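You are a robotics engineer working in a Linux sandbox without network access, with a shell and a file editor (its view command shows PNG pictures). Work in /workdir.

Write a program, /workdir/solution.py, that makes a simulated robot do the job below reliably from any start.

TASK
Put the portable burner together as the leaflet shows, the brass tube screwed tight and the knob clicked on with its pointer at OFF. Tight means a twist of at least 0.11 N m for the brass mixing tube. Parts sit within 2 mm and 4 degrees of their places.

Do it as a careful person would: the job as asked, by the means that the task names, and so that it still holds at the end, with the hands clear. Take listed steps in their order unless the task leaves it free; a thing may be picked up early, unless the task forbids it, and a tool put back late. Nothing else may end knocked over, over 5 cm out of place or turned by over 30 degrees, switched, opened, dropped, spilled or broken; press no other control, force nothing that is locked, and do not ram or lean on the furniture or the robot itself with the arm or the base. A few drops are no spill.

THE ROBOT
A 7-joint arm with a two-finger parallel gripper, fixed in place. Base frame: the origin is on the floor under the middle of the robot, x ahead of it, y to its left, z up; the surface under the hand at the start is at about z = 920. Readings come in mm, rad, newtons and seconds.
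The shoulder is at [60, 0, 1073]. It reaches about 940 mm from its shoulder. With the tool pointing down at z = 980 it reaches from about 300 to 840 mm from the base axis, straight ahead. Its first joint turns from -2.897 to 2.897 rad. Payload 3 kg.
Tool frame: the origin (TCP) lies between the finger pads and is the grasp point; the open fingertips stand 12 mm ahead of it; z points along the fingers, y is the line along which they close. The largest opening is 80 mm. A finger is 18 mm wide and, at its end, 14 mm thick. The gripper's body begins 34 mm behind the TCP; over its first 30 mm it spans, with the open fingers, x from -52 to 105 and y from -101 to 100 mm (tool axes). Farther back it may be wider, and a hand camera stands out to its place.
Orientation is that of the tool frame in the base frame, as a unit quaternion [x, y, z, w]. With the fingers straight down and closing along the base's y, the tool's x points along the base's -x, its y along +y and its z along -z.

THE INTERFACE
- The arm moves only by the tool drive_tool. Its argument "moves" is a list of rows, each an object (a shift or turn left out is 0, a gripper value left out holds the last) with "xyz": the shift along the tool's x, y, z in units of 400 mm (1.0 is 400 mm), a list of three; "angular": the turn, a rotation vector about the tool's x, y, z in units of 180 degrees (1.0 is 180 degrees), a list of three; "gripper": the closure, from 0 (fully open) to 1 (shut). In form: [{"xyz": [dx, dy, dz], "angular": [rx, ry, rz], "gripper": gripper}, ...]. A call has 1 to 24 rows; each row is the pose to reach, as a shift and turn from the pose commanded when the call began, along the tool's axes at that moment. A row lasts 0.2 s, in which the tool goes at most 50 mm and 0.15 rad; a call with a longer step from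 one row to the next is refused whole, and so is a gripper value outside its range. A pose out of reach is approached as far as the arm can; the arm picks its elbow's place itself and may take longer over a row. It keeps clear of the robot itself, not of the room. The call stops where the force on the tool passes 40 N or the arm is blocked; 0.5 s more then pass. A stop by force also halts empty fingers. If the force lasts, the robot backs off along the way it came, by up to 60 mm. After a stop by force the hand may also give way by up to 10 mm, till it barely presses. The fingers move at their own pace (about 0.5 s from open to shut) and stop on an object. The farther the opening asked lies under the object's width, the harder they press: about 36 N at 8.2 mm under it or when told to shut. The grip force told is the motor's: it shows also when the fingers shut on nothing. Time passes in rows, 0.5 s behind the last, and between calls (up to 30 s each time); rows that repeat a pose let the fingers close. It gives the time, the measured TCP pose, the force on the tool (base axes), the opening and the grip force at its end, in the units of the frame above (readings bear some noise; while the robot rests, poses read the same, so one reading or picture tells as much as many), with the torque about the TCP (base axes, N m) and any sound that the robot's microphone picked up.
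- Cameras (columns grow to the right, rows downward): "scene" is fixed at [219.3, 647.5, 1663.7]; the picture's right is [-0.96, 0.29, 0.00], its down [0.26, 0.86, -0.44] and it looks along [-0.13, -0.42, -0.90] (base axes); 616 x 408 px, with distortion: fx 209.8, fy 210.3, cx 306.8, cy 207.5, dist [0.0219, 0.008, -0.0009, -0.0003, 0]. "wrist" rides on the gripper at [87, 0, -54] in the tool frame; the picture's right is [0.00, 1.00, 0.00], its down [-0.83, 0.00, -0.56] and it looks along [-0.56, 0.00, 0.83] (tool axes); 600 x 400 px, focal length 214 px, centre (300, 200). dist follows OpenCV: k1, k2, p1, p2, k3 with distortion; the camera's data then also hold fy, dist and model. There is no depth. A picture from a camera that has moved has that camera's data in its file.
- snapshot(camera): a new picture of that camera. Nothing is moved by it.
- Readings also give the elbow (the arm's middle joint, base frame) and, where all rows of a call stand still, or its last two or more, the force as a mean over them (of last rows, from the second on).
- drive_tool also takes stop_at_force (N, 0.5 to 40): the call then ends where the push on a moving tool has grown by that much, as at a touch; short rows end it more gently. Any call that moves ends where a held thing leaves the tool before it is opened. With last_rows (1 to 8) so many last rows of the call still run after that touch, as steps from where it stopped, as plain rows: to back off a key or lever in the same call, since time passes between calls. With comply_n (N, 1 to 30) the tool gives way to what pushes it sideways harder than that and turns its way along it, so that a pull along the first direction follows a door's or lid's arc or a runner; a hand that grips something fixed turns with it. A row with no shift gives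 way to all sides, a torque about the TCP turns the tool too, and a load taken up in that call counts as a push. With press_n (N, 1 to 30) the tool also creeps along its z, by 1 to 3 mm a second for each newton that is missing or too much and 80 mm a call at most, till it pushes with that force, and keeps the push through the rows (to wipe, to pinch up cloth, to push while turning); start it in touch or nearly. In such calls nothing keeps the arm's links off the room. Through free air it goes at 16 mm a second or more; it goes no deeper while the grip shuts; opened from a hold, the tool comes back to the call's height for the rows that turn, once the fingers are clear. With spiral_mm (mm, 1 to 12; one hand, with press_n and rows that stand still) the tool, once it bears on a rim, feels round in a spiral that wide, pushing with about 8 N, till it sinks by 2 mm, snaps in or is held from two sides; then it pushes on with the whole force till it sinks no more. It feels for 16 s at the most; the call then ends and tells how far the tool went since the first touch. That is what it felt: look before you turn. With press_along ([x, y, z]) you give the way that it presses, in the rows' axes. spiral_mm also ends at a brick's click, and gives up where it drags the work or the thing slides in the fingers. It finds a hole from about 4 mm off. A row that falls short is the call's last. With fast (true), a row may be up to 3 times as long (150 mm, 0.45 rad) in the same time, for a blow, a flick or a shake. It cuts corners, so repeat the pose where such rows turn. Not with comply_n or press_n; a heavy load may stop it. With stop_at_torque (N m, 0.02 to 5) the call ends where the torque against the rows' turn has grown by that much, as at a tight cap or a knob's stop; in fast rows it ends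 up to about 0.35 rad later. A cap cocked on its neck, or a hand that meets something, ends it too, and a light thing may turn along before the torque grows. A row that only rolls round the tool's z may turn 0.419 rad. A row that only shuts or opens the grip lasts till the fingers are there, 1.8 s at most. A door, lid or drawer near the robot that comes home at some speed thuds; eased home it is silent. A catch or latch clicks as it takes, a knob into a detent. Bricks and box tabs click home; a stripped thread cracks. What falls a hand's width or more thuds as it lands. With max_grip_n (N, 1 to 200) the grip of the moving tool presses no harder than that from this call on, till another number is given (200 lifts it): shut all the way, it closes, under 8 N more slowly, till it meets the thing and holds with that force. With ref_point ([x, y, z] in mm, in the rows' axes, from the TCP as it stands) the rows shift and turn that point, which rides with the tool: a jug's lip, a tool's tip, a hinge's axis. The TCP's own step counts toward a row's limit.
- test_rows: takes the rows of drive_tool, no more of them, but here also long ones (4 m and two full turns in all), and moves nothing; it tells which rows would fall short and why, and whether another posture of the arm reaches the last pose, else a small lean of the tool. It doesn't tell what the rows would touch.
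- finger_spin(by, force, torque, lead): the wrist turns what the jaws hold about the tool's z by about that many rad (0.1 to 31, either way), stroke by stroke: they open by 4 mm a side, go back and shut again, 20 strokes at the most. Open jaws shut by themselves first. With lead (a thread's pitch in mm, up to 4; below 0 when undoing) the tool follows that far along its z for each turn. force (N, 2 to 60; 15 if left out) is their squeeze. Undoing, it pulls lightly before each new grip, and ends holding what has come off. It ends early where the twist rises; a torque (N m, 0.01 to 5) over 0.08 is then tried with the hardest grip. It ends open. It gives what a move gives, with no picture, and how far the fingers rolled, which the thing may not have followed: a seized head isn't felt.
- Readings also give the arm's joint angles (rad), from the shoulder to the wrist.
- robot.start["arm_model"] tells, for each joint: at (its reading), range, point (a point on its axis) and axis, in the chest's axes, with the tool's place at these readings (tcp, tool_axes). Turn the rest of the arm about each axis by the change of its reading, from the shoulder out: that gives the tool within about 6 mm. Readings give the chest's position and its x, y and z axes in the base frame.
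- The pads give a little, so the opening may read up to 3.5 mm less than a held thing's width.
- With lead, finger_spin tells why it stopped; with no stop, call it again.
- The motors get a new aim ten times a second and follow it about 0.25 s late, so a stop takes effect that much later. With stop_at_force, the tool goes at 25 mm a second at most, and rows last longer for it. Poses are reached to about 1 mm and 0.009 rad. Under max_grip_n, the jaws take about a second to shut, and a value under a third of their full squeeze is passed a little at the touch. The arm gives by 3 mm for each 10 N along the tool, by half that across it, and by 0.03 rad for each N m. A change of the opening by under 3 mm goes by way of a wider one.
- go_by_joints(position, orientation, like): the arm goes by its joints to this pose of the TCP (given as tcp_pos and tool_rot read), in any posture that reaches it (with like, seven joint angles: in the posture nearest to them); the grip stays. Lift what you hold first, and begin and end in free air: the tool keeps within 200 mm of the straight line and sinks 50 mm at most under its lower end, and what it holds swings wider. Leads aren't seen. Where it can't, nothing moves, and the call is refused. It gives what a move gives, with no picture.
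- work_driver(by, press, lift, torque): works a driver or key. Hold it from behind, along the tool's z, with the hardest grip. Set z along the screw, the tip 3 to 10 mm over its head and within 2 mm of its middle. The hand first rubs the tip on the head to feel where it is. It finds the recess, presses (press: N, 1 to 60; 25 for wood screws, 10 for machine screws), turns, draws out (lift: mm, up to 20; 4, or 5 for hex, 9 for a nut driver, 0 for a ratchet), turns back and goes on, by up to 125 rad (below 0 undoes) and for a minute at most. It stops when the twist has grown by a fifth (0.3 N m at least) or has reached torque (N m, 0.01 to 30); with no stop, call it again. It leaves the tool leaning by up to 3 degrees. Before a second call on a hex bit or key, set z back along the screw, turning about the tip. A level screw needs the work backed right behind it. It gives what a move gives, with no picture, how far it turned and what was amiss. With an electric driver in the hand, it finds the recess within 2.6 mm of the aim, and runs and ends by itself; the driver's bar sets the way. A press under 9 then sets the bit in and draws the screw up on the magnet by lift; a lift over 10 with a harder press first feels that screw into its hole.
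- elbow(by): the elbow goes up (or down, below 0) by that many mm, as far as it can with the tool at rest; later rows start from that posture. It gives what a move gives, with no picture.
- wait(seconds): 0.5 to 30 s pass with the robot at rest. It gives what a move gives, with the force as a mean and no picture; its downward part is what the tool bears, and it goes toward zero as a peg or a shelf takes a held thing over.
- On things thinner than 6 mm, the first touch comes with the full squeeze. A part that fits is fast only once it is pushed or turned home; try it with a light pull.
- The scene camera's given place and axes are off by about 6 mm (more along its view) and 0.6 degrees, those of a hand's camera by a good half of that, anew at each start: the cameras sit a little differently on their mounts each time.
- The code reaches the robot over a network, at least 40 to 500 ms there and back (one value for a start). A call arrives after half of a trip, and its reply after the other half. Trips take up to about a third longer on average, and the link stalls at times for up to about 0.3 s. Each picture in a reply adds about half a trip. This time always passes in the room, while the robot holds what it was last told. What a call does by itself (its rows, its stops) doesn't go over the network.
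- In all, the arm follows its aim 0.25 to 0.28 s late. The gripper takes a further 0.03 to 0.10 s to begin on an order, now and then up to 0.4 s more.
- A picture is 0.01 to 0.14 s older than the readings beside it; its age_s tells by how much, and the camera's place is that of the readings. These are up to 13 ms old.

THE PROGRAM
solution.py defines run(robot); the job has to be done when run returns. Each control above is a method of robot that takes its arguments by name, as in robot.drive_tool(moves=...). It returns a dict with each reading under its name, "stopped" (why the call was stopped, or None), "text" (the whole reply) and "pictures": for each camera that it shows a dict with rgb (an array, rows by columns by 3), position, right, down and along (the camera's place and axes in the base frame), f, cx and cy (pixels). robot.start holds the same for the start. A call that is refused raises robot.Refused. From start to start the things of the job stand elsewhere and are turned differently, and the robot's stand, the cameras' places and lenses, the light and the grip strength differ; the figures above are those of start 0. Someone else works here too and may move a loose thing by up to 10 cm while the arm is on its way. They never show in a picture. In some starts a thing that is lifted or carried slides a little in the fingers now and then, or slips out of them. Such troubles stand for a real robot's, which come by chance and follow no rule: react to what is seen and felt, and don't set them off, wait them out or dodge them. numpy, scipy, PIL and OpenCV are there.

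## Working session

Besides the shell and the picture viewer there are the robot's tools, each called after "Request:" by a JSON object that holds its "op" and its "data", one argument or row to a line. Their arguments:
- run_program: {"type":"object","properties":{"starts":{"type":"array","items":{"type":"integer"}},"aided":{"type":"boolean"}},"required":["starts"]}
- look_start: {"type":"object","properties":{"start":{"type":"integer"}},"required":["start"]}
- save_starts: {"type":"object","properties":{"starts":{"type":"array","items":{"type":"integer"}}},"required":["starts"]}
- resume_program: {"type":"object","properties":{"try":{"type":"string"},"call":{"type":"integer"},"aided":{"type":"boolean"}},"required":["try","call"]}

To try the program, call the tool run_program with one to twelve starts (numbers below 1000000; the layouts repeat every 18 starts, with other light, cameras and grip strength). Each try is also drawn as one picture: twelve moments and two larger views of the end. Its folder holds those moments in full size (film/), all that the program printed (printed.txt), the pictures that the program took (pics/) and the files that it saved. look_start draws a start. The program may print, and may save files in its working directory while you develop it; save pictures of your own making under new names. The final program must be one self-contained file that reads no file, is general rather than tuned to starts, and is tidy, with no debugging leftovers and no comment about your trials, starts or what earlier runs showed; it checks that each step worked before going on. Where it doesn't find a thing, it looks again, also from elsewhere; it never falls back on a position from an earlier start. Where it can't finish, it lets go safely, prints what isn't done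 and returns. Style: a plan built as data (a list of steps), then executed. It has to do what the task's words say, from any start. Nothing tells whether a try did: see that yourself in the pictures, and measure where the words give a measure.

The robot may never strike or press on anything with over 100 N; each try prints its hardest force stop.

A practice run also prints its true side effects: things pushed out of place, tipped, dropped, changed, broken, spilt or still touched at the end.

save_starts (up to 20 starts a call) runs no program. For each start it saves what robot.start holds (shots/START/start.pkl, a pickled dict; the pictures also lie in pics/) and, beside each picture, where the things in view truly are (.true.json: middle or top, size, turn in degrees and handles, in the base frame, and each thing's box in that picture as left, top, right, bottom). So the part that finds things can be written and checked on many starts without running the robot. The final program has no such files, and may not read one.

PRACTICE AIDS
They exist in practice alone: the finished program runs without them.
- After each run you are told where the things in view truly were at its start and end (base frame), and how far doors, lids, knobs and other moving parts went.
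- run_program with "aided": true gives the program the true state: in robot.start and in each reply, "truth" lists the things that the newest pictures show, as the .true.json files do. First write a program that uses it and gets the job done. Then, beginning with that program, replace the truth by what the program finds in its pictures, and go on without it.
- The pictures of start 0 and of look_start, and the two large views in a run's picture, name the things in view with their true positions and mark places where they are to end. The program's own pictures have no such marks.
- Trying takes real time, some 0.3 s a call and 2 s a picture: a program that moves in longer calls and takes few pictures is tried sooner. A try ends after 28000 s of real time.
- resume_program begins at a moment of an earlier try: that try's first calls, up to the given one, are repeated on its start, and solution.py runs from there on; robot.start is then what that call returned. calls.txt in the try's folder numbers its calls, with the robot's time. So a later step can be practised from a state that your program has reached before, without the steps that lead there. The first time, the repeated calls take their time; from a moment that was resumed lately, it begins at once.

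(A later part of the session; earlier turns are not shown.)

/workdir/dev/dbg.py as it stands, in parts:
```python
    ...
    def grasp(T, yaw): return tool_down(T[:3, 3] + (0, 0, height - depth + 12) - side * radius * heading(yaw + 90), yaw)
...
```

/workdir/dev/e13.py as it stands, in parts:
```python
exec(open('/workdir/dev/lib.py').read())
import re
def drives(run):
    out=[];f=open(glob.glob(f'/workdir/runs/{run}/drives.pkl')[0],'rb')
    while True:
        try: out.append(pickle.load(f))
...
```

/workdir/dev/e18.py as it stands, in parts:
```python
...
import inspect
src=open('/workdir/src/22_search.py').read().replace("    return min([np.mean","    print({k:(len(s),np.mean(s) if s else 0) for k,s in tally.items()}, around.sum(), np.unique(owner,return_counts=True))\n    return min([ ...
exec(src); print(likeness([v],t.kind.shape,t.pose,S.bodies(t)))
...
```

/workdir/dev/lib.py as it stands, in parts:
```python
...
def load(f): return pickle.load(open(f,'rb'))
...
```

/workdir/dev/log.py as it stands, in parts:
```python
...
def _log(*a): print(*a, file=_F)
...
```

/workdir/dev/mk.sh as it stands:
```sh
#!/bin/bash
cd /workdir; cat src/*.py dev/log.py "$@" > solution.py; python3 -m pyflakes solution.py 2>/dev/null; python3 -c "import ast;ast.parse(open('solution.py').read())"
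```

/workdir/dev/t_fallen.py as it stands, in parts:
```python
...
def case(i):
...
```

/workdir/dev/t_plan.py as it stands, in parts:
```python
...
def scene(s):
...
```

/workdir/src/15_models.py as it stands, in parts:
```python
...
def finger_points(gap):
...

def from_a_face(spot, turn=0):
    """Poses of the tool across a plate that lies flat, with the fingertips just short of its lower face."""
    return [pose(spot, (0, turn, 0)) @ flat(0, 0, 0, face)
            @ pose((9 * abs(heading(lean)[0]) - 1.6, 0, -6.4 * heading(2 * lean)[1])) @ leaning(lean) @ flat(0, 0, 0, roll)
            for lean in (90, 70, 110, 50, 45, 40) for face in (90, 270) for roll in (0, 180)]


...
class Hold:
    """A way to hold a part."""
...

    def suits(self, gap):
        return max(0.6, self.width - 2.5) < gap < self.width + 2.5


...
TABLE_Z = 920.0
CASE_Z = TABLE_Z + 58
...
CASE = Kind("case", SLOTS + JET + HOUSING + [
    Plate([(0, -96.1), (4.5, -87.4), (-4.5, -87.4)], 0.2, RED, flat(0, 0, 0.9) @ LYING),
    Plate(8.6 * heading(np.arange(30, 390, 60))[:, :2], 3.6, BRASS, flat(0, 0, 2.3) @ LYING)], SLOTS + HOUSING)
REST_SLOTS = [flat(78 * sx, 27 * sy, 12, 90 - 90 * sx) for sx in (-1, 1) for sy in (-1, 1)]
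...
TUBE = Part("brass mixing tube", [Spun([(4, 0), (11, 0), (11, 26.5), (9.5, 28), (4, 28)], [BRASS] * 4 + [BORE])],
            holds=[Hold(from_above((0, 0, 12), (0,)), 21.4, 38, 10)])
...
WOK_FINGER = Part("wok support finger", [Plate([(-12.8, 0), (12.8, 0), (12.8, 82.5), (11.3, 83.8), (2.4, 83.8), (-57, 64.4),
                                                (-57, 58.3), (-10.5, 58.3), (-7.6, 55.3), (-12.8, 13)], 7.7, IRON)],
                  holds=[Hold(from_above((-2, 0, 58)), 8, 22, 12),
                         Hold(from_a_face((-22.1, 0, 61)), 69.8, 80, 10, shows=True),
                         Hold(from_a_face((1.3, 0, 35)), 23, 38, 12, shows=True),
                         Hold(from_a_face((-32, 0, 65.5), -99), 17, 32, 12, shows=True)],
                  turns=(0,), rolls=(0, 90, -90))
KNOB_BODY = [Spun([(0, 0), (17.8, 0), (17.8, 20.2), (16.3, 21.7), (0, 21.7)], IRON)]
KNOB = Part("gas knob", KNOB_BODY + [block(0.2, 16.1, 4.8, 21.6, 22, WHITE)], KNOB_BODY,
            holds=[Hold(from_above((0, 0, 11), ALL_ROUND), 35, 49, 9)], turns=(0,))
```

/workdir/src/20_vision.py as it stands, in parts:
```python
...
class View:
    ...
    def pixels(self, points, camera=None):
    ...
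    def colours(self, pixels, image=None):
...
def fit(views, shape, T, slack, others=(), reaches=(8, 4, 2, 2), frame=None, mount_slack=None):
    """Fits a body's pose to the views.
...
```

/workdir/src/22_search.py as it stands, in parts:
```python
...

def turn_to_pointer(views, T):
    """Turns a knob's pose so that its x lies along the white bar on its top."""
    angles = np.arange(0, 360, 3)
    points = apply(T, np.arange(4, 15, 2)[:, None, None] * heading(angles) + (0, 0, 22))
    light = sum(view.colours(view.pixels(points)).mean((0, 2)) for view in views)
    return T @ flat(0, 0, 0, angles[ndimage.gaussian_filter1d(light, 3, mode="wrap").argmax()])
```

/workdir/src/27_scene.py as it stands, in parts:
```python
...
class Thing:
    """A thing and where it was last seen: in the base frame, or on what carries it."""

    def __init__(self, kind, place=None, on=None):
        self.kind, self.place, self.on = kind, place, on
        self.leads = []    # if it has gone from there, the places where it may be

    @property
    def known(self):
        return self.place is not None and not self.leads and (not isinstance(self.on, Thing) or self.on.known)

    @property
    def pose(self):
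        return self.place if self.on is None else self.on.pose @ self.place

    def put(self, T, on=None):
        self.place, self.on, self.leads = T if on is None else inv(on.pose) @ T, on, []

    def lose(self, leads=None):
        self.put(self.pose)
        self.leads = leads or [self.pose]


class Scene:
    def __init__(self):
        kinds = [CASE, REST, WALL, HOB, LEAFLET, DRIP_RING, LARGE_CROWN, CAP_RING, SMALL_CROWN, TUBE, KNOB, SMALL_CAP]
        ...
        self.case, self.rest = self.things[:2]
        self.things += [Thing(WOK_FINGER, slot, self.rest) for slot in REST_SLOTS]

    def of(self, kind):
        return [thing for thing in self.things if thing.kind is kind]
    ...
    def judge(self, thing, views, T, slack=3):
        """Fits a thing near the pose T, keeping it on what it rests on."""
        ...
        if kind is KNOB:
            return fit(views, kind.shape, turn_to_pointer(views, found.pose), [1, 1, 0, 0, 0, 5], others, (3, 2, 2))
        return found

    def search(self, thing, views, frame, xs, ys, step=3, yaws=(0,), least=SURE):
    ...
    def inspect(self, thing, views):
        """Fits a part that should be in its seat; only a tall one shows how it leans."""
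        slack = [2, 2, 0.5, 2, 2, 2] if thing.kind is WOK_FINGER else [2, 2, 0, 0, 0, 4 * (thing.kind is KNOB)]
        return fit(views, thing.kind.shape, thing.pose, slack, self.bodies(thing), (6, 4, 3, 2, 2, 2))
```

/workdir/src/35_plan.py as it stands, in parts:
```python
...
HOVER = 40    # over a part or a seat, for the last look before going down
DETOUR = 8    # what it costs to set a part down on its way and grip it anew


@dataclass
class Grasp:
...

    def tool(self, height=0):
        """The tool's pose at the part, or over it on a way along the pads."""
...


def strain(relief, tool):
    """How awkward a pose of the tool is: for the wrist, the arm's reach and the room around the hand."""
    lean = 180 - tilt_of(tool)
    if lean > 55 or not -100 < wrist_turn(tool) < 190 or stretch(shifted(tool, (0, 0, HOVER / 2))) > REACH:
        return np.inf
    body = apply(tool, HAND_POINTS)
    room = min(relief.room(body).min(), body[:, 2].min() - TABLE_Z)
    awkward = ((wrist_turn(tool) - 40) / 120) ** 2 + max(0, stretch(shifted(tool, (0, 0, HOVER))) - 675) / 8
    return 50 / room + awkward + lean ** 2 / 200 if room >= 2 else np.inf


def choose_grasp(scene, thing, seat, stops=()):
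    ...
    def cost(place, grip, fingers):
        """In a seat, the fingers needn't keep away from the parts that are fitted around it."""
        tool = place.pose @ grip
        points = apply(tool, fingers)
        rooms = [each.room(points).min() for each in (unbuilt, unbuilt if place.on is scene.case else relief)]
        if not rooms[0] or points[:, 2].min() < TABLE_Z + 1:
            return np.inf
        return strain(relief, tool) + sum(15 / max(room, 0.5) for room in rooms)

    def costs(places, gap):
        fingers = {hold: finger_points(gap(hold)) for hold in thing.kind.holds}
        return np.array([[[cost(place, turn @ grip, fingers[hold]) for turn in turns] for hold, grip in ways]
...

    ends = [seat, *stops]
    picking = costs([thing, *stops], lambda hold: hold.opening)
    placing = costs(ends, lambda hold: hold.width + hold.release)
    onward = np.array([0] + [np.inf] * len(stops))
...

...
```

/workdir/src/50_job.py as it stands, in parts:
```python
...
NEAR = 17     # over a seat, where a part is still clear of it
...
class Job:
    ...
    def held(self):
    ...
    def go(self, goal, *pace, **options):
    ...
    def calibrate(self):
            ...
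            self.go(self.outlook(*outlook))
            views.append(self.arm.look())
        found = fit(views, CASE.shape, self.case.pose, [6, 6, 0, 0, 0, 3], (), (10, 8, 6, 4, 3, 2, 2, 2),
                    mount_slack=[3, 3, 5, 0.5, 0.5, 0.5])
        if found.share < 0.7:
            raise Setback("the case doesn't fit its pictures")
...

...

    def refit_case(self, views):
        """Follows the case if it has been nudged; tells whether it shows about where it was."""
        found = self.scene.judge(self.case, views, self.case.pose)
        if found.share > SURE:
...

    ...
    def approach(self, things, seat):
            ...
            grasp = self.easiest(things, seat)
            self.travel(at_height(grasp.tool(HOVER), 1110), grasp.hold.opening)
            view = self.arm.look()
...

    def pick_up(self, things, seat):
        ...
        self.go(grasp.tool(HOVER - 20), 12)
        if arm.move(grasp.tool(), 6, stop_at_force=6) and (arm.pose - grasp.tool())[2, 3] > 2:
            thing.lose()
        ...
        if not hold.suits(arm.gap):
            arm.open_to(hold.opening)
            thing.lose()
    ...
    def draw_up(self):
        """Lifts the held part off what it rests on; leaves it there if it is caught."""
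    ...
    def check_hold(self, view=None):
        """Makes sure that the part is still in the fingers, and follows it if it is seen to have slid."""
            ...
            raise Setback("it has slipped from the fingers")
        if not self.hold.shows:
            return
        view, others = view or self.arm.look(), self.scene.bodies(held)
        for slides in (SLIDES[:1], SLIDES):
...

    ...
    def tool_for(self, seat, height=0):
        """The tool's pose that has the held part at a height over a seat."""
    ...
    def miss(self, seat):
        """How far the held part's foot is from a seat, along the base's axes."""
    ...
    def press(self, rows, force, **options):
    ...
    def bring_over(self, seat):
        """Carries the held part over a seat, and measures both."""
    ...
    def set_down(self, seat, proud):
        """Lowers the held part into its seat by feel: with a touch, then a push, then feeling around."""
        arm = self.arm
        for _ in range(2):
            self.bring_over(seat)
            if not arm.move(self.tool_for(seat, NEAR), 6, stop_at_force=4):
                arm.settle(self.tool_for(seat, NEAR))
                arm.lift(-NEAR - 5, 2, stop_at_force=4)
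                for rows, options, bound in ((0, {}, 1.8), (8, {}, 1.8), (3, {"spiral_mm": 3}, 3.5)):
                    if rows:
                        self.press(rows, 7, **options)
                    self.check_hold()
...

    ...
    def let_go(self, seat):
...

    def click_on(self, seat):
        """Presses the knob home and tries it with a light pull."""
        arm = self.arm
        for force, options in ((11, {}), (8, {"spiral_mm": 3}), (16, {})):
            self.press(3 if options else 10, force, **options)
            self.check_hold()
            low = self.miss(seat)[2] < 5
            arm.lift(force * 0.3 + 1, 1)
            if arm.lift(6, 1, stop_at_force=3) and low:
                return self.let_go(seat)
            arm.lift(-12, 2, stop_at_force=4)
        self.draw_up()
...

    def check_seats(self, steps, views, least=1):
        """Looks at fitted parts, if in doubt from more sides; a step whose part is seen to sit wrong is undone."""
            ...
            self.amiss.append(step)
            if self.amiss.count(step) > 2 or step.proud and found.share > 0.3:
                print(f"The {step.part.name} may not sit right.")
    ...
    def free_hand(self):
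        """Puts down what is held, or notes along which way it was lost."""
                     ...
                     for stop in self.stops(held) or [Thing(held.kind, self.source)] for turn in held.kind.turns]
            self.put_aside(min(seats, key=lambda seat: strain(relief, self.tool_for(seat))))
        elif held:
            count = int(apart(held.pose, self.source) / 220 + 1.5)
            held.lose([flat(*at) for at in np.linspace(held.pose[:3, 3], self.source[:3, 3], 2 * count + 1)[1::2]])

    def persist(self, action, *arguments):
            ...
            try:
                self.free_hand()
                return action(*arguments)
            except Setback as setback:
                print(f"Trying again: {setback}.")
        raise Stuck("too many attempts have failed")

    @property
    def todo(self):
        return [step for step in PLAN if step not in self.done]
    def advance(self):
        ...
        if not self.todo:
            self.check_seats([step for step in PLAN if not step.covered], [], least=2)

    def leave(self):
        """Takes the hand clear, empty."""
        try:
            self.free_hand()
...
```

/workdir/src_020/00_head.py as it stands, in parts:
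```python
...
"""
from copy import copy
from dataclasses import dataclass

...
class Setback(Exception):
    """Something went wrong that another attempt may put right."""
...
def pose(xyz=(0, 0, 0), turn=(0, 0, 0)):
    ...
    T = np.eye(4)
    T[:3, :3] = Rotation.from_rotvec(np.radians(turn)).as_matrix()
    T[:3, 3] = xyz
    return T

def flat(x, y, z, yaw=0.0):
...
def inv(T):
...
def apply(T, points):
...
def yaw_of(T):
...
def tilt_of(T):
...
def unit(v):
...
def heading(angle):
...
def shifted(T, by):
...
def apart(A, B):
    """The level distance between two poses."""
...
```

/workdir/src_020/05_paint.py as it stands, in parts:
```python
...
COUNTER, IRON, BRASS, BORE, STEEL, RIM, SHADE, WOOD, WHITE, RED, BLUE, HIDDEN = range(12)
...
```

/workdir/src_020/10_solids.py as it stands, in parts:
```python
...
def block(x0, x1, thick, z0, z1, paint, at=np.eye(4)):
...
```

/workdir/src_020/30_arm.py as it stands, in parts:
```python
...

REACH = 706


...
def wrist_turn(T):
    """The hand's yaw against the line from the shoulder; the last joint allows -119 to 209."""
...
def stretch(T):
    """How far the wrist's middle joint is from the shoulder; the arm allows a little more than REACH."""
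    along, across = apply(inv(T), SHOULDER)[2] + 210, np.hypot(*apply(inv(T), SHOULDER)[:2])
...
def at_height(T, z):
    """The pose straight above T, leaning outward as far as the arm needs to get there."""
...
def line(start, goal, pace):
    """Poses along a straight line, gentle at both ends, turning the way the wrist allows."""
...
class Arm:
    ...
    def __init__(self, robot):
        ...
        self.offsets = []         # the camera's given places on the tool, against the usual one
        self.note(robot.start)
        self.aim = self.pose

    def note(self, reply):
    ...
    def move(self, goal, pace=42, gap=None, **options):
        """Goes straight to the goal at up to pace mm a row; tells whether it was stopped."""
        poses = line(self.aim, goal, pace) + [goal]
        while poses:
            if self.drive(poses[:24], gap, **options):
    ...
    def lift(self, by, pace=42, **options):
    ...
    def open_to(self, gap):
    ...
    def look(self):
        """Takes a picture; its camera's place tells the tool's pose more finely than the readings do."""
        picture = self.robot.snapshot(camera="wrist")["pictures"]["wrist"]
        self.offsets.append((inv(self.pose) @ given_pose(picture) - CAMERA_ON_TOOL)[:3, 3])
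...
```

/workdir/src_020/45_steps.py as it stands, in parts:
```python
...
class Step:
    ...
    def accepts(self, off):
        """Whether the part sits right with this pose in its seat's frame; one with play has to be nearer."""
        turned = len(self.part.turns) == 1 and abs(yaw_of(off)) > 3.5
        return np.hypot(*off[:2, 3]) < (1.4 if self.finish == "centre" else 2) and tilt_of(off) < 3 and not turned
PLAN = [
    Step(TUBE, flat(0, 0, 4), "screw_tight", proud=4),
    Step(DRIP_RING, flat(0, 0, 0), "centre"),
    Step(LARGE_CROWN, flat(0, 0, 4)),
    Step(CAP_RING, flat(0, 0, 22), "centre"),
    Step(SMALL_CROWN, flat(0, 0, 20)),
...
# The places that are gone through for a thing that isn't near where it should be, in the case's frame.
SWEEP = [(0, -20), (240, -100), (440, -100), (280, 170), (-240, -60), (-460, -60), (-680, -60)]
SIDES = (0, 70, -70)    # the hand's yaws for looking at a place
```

```bash
cd /workdir && export OMP_NUM_THREADS=1 OPENBLAS_NUM_THREADS=1 && cp -r src src_022 && python3 - <<'E'
import re,glob,pickle
def sub(f,a,b):
    s=open(f).read(); assert s.count(a)==1,(f,a,s.count(a)); open(f,'w').write(s.replace(a,b))
M='src/15_models.py'
sub(M,'def from_a_face(spot, turn=0):','def from_a_face(spot, turn=0, leans=(90, 70, 110)):')
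sub(M,'for lean in (90, 70, 110, 50, 45, 40) for face','for lean in leans for face')
sub(M,'Hold(from_a_face((-22.1, 0, 61)), 69.8','Hold(from_a_face((-22.1, 0, 61), leans=(90, 70, 110, 50, 45, 40)), 69.8')
sub(M,'''    def suits(self, gap):''','''    def opening_at(self, T):
        """On the case there is no room to open wider than it takes to let go."""
        return self.opening if T[2, 3] < CASE_Z - 1 else self.width + self.release

    def suits(self, gap):''')
sub(M,'block(0.2, 16.1, 4.8, 21.6, 22, WHITE)','block(0.2, 16.1, 4.8, 21.6, POINTER_TOP, WHITE)')
sub(M,'KNOB_BODY = [','POINTER_TOP = 22.6\nKNOB_BODY = [')
V='src/22_search.py'
s=open(V).read(); i=s.index('def turn_to_pointer')
s=s[:i]+'''def turn_to_pointer(views, T):
    """Turns a knob's pose so that its x lies along the white bar on its top, if that shows."""
    def light(way, aside):
        points = apply(T, along[:, None, None] * heading(way) + aside * heading(way + 90) + (0, 0, POINTER_TOP))
        return sum(view.colours(view.pixels(points)).mean(-1) for view in views)

    views = [view for view in views if unit(apply(inv(T), view.eye) - (0, 0, POINTER_TOP))[2] > 0.25]
    if not views:
        return T
    along, across, ways = np.arange(2, 14.6, 0.5), np.arange(-6, 6.1, 0.25), np.arange(0, 360, 3)
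    bar, left, right = (light(ways, aside).mean(0) for aside in (0, 4.5, -4.5))
    T = T @ flat(0, 0, 0, ways[ndimage.gaussian_filter1d(bar - np.maximum(left, right), 2, mode="wrap").argmax()])
    for _ in range(3):
        rise = ndimage.gaussian_filter1d(light(0, across[:, None]), 3, order=1, mode="nearest")
        flanked = np.maximum(rise[:, :-20] - rise[:, 20:], 0) ** 4
        middles = flanked @ across[10:-10] / (flanked.sum(1) + 1e-9)
        T = T @ flat(0, 0, 0, np.degrees(np.polyfit(along, middles, 1)[0]))
    return T


'''
open(V,'w').write(s)
S='src/27_scene.py'
sub(S,'''            return fit(views, kind.shape, turn_to_pointer(views, found.pose), [1, 1, 0, 0, 0, 5], others, (3, 2, 2))
        return found
''','''            found = fit(views, kind.shape, turn_to_pointer(views, found.pose), [1, 1, 0, 0, 0, 0], others, (3, 2, 2))
        return found
''')
sub(S,'''        slack = [2, 2, 0.5, 2, 2, 2] if thing.kind is WOK_FINGER else [2, 2, 0, 0, 0, 4 * (thing.kind is KNOB)]
''','''        if thing.kind is KNOB:
            return self.judge(thing, views, thing.pose)
        slack = [2, 2, 0.5, 2, 2, 2] if thing.kind is WOK_FINGER else [2, 2, 0, 0, 0, 0]
''')
sub(S,'''        self.things += [Thing(WOK_FINGER, slot, self.rest) for slot in REST_SLOTS]
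''','''        self.things += [Thing(WOK_FINGER, slot, self.rest) for slot in REST_SLOTS]
        self.mishaps = []    # the poses that the tool was bound for when something went wrong
''')
A='src/30_arm.py'
sub(A,'REACH = 706\n','REACH, FOLDED = 706, 230    # the greatest and the least stretch\n')
sub(A,'''"""How far the wrist's middle joint is from the shoulder; the arm allows a little more than REACH."""''','''"""How far the wrist's middle joint is from the shoulder."""''')
sub(A,'''        self.note(robot.start)
        self.aim = self.pose
''','''        self.catch = None         # the last sound of a catch: "snap" as it takes, "pop" as it lets go
        self.note(robot.start)
        self.aim = self.goal = self.pose

    def listen(self, reply):
        for word in re.findall("snap|pop", str(reply.get("heard"))):
            self.catch = word
        return reply
''')
sub(A,'''.as_matrix()
        return reply
''','''.as_matrix()
        return self.listen(reply)
''')
sub(A,'''        poses = line(self.aim, goal, pace) + [goal]
        while''','''        self.goal, poses = goal, line(self.aim, goal, pace) + [goal]
        while''')
sub(A,'picture = self.robot.snapshot(camera="wrist")["pictures"]','picture = self.listen(self.robot.snapshot(camera="wrist"))["pictures"]')
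sub('src/00_head.py','from copy import copy\n','import re\nfrom contextlib import suppress\nfrom copy import copy\n')
P='src/35_plan.py'
sub(P,'''def strain(relief, tool):
    """How awkward a pose of the tool is: for the wrist, the arm's reach and the room around the hand."""
    lean = 180 - tilt_of(tool)
    if lean > 55 or not -100 < wrist_turn(tool) < 190 or stretch(shifted(tool, (0, 0, HOVER / 2))) > REACH:
        return np.inf
''','''def strain(relief, tool, mishaps=()):
    """How awkward a pose of the tool is: for the wrist, the arm's reach, the room around the hand and by experience."""
    lean, out = 180 - tilt_of(tool), stretch(shifted(tool, (0, 0, HOVER / 2)))
    if lean > 55 or not -100 < wrist_turn(tool) < 190 or not FOLDED < out < REACH:
        return np.inf
''')
sub(P,'''    awkward = ((wrist_turn(tool) - 40) / 120) ** 2 + max(0, stretch(shifted(tool, (0, 0, HOVER))) - 675) / 8
    return 50 / room + awkward + lean ** 2 / 200 if room >= 2 else np.inf
''','''    awkward = ((wrist_turn(tool) - 40) / 120) ** 2 + max(0, stretch(shifted(tool, (0, 0, HOVER))) - 675, 290 - out) / 8
    failures = sum((abs(tool - T)[:3] < ALIKE).all() for T in mishaps)
    return 50 / room + awkward + lean ** 2 / 200 + 20 * max(0, failures - 1) if room >= 2 else np.inf
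''')
sub(P,'''grip it anew
''','''grip it anew
ALIKE = np.c_[np.full((3, 3), 0.3), (25, 25, 60)]    # by how much two poses may differ and count as the same try
''')
sub(P,'''        """In a seat, the fingers needn't keep away from the parts that are fitted around it."""''','''        """At the seat, the fingers needn't keep away from the parts that are fitted around it."""''')
sub(P,'(unbuilt, unbuilt if place.on is scene.case else relief)','(unbuilt, unbuilt if place is seat else relief)')
sub(P,'return strain(relief, tool) + sum(','return strain(relief, tool, scene.mishaps) + sum(')
sub(P,'fingers = {hold: finger_points(gap(hold)) for','fingers = {hold: finger_points(gap(hold)) for')
sub(P,'''    picking = costs([thing, *stops], lambda hold: hold.opening)
''','''    picking = np.concatenate([costs([start], lambda hold: hold.opening_at(start.pose)) for start in (thing, *stops)])
''')
sub(P,'''    def tool(self, height=0):''','''    @property
    def opening(self):
        return self.hold.opening_at(self.thing.pose)

    def tool(self, height=0):''')
T='src/45_steps.py'
sub(T,'abs(yaw_of(off)) > 3.5','abs(yaw_of(off)) > 3.2')
sub(T,'(1.4 if','(1.6 if')
sub(T,'(280, 170), (-240, -60)','(280, 170), (20, 200), (-240, -60)')
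J='src/50_job.py'
sub(J,'''            views.append(self.arm.look())
        found = fit(views, CASE''','''            views.append(self.arm.look())
            if len(views) == 1:
                self.refit_case(views, 8)
        found = fit(views, CASE''')
sub(J,'def refit_case(self, views):','def refit_case(self, views, slack=3):')
sub(J,'self.scene.judge(self.case, views, self.case.pose)','self.scene.judge(self.case, views, self.case.pose, slack)')
sub(J,'1110), grasp.hold.opening)','1110), grasp.opening)')
sub(J,'arm.open_to(hold.opening)','arm.open_to(grasp.opening)')
sub(J,'''        if arm.move(grasp.tool(), 6, stop_at_force=6)''','''        if np.linalg.norm((arm.pose - arm.goal)[:3, 3]) > 8:
            raise Setback("the arm falls short of it")
        if arm.move(grasp.tool(), 6, stop_at_force=6)''')
sub(J,'''        if not self.hold.shows:
            return
''','''        if view and held.kind is KNOB:
            held.put(turn_to_pointer([view], held.pose), self.arm)
        if not self.hold.shows:
            return
''')
sub(J,'''        self.bring_over(seat)
        if not self.arm.move(self.tool_for(seat, NEAR), 6, stop_at_force=4):
            self.arm.lift(-NEAR - 8, 2, stop_at_force=3)
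        self.check_hold()
        self.let_go(seat)
''','''        self.set_down(seat, proud=8)
        self.let_go(seat)
''')
s=open(J).read(); i=s.index('    def click_on'); j=s.index('    def check_seats')
s=s[:i]+'''    def click_on(self, seat):
        """Presses the knob down till it is heard to snap on."""
        for rows, force, options in ((10, 11, {}), (3, 8, {"spiral_mm": 3}), (10, 16, {})):
            self.press(rows, force, **options)
            self.check_hold()
            if self.arm.catch == "snap":
                return self.let_go(seat)
        self.draw_up()
        raise Setback("it doesn't click on")

'''+s[j:]
open(J,'w').write(s)
sub(J,'step.proud and found.share > 0.3','step.part is TUBE and found.share > 0.3')
sub(J,'''            self.check_seats([step for step in PLAN if not step.covered], [], least=2)
''','''            self.check_seats([step for step in PLAN if not step.covered], [], least=2)
            if self.arm.catch != "snap":
                del self.done[PLAN[-1]]
                raise Setback("the knob has come loose")
''')
sub(J,'key=lambda seat: strain(relief, self.tool_for(seat))))','key=lambda seat: strain(relief, self.tool_for(seat), self.scene.mishaps)))')
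sub(J,'''            count = int(apart(held.pose, self.source) / 220 + 1.5)
            held.lose([flat(*at) for at in np.linspace(held.pose[:3, 3], self.source[:3, 3], 2 * count + 1)[1::2]])
''','''            way = (held.pose - self.source)[:3, 3] * (1, 1, 0)
            beyond, count = held.pose[:3, 3] + 70 * unit(way), int((np.linalg.norm(way) + 70) / 220 + 1.5)
            held.lose([flat(*at) for at in np.linspace(beyond, self.source[:3, 3], 2 * count + 1)[1::2]])
''')
sub(J,'''                print(f"Trying again: {setback}.")
''','''                print(f"Trying again: {setback}.")
                self.scene.mishaps.append(self.arm.goal)
''')
sub(J,'''        try:
            self.free_hand()
        except (Setback, Stuck):
            if self.held:
                self.arm.lift(TABLE_Z - self.arm.pose[2, 3], 5, stop_at_force=4)
                self.arm.open_to(self.arm.gap + self.hold.release)
        self.arm.move(at_height(self.arm.aim, max(self.arm.aim[2, 3], 1150)), stop_at_force=15)
''','''        arm = self.arm
        with suppress(Setback, Stuck):
            self.free_hand()
        with suppress(Setback):
            if self.held:
                arm.lift(TABLE_Z - arm.pose[2, 3], 5, stop_at_force=4)
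                arm.open_to(arm.gap + self.hold.release)
            arm.move(at_height(arm.aim, max(arm.aim[2, 3], 1150)), stop_at_force=15)
''')
ks=set()
for f in glob.glob('runs/022*/snap*'): ks|=set(pickle.load(open(f,'rb'))['keys'])
print(ks)
E
cat src/35_plan.py | sed -n 28,75p; python3 dev/t_plan.py
```

```text
{'truth', 'stopped', 'taken', 'pictures', 'text'}
    """How awkward a pose of the tool is: for the wrist, the arm's reach, the room around the hand and by experience."""
    lean, out = 180 - tilt_of(tool), stretch(shifted(tool, (0, 0, HOVER / 2)))
    if lean > 55 or not -100 < wrist_turn(tool) < 190 or not FOLDED < out < REACH:
        return np.inf
    body = apply(tool, HAND_POINTS)
    room = min(relief.room(body).min(), body[:, 2].min() - TABLE_Z)
    awkward = ((wrist_turn(tool) - 40) / 120) ** 2 + max(0, stretch(shifted(tool, (0, 0, HOVER))) - 675, 290 - out) / 8
    failures = sum((abs(tool - T)[:3] < ALIKE).all() for T in mishaps)
    return 50 / room + awkward + lean ** 2 / 200 + 20 * max(0, failures - 1) if room >= 2 else np.inf


def choose_grasp(scene, thing, seat, stops=()):
    """The easiest way to take a thing towards its seat: straight there, or by way of one or two of the stops."""
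    relief, unbuilt = Relief(scene.bodies(thing)), Relief(scene.bodies(thing, *scene.riders(scene.case)))
    ways = [(hold, grip) for hold in thing.kind.holds for grip in hold.grips]
    turns = [flat(0, 0, 0, turn) for turn in thing.kind.turns]

    def cost(place, grip, fingers):
        """At the seat, the fingers needn't keep away from the parts that are fitted around it."""
        tool = place.pose @ grip
        points = apply(tool, fingers)
        rooms = [each.room(points).min() for each in (unbuilt, unbuilt if place is seat else relief)]
        if not rooms[0] or points[:, 2].min() < TABLE_Z + 1:
            return np.inf
        return strain(relief, tool, scene.mishaps) + sum(15 / max(room, 0.5) for room in rooms)

    def costs(places, gap):
        fingers = {hold: finger_points(gap(hold)) for hold in thing.kind.holds}
        return np.array([[[cost(place, turn @ grip, fingers[hold]) for turn in turns] for hold, grip in ways]
                         for place in places])

    ends = [seat, *stops]
    picking = np.concatenate([costs([start], lambda hold: hold.opening_at(start.pose)) for start in (thing, *stops)])
    placing = costs(ends, lambda hold: hold.width + hold.release)
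    onward = np.array([0] + [np.inf] * len(stops))
    for _ in range(3):
        totals = picking.min(2)[:, None] + placing.min(2) + onward[:, None]    # by start, end and way
        onward[1:] = DETOUR + totals[1:].min((1, 2))
    end, way = np.unravel_index(totals[0].argmin(), totals[0].shape)
    placed = Thing(thing.kind, ends[end].place @ turns[placing[end, way].argmin()], ends[end].on)
    return Grasp(totals[0].min(), thing, *ways[way], turns[picking[0, way].argmin()], placed)


def choose_route(relief, points, start, goal, hub):
    """The corners of a way up, across and down that keeps the points, in the tool's frame, clear of everything."""
    def inward(T):
        way = (hub[:3, 3] - T[:3, 3]) * (1, 1, 0)
        return shifted(T, unit(way) * min(130, np.linalg.norm(way)))
 0 22/0 15/0 14/0 9/0 8/0 8/0 10/0 9/0 10/0 10/10 10/5 30s
 1 24/10 15/0 14/0 9/0 15/0 8/0 10/0 9/0 10/0 9/0 18/5 30s
 2 24/10 15/0 14/0 9/0 8/0 8/0 10/0 9/0 10/0 9/0 12/5 30s
 3 22/0 15/0 14/0 9/0 8/0 9/5 9/0 10/0 9/0 11/5 21/20 38s
 4 22/0 15/0 14/0 13/15 13/5 15/5 9/0 9/0 10/0 8/0 27/0>10/5 87s
 5 22/5 15/0 14/0 9/0 8/0 8/0 9/0 10/0 10/5 16/15 16/5 32s
 6 23/10 15/0 14/0 12/15 10/5 9/0 9/0 9/0 10/0 8/0 11/10 33s
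 7 36/25 15/0 14/0 9/0 11/10 10/0 10/0 9/0 10/0 8/0 12/5 39s
 8 24/10 15/0 14/0 9/0 13/15 9/0 10/0 9/0 10/0 9/0 10/5 42s
 9 23/10 15/0 14/0 9/0 8/0 32/0 9/0 9/0 10/0 8/0 10/5 49s
10 22/0 15/0 14/0 9/0 8/0 9/0 9/0 9/0 10/0 9/5 12/10 51s
11 23/10 15/0 14/0 9/0 8/0 11/10 9/0 9/0 10/0 8/0 11/0 42s
12 26/0 15/0 14/0 9/0 8/0 8/0 10/0 9/0 10/0 12/10 11/0 53s
13 22/0 15/0 14/0 9/0 9/0 9/0 10/0 9/0 10/0 8/0 10/5 38s
14 24/10 15/0 14/0 9/0 8/0 12/5 9/0 9/0 10/0 8/0 15/0 37s
15 23/10 15/0 14/0 9/0 10/15 12/10 10/0 9/0 10/0 9/0 11/5 43s
16 22/0 15/0 14/0 9/0 8/0 12/15 10/0 9/0 10/0 8/0 13/0 41s
17 23/10 15/0 14/0 9/0 8/0 11/10 10/0 9/0 10/0 9/0 27/0>10/5 112s
```

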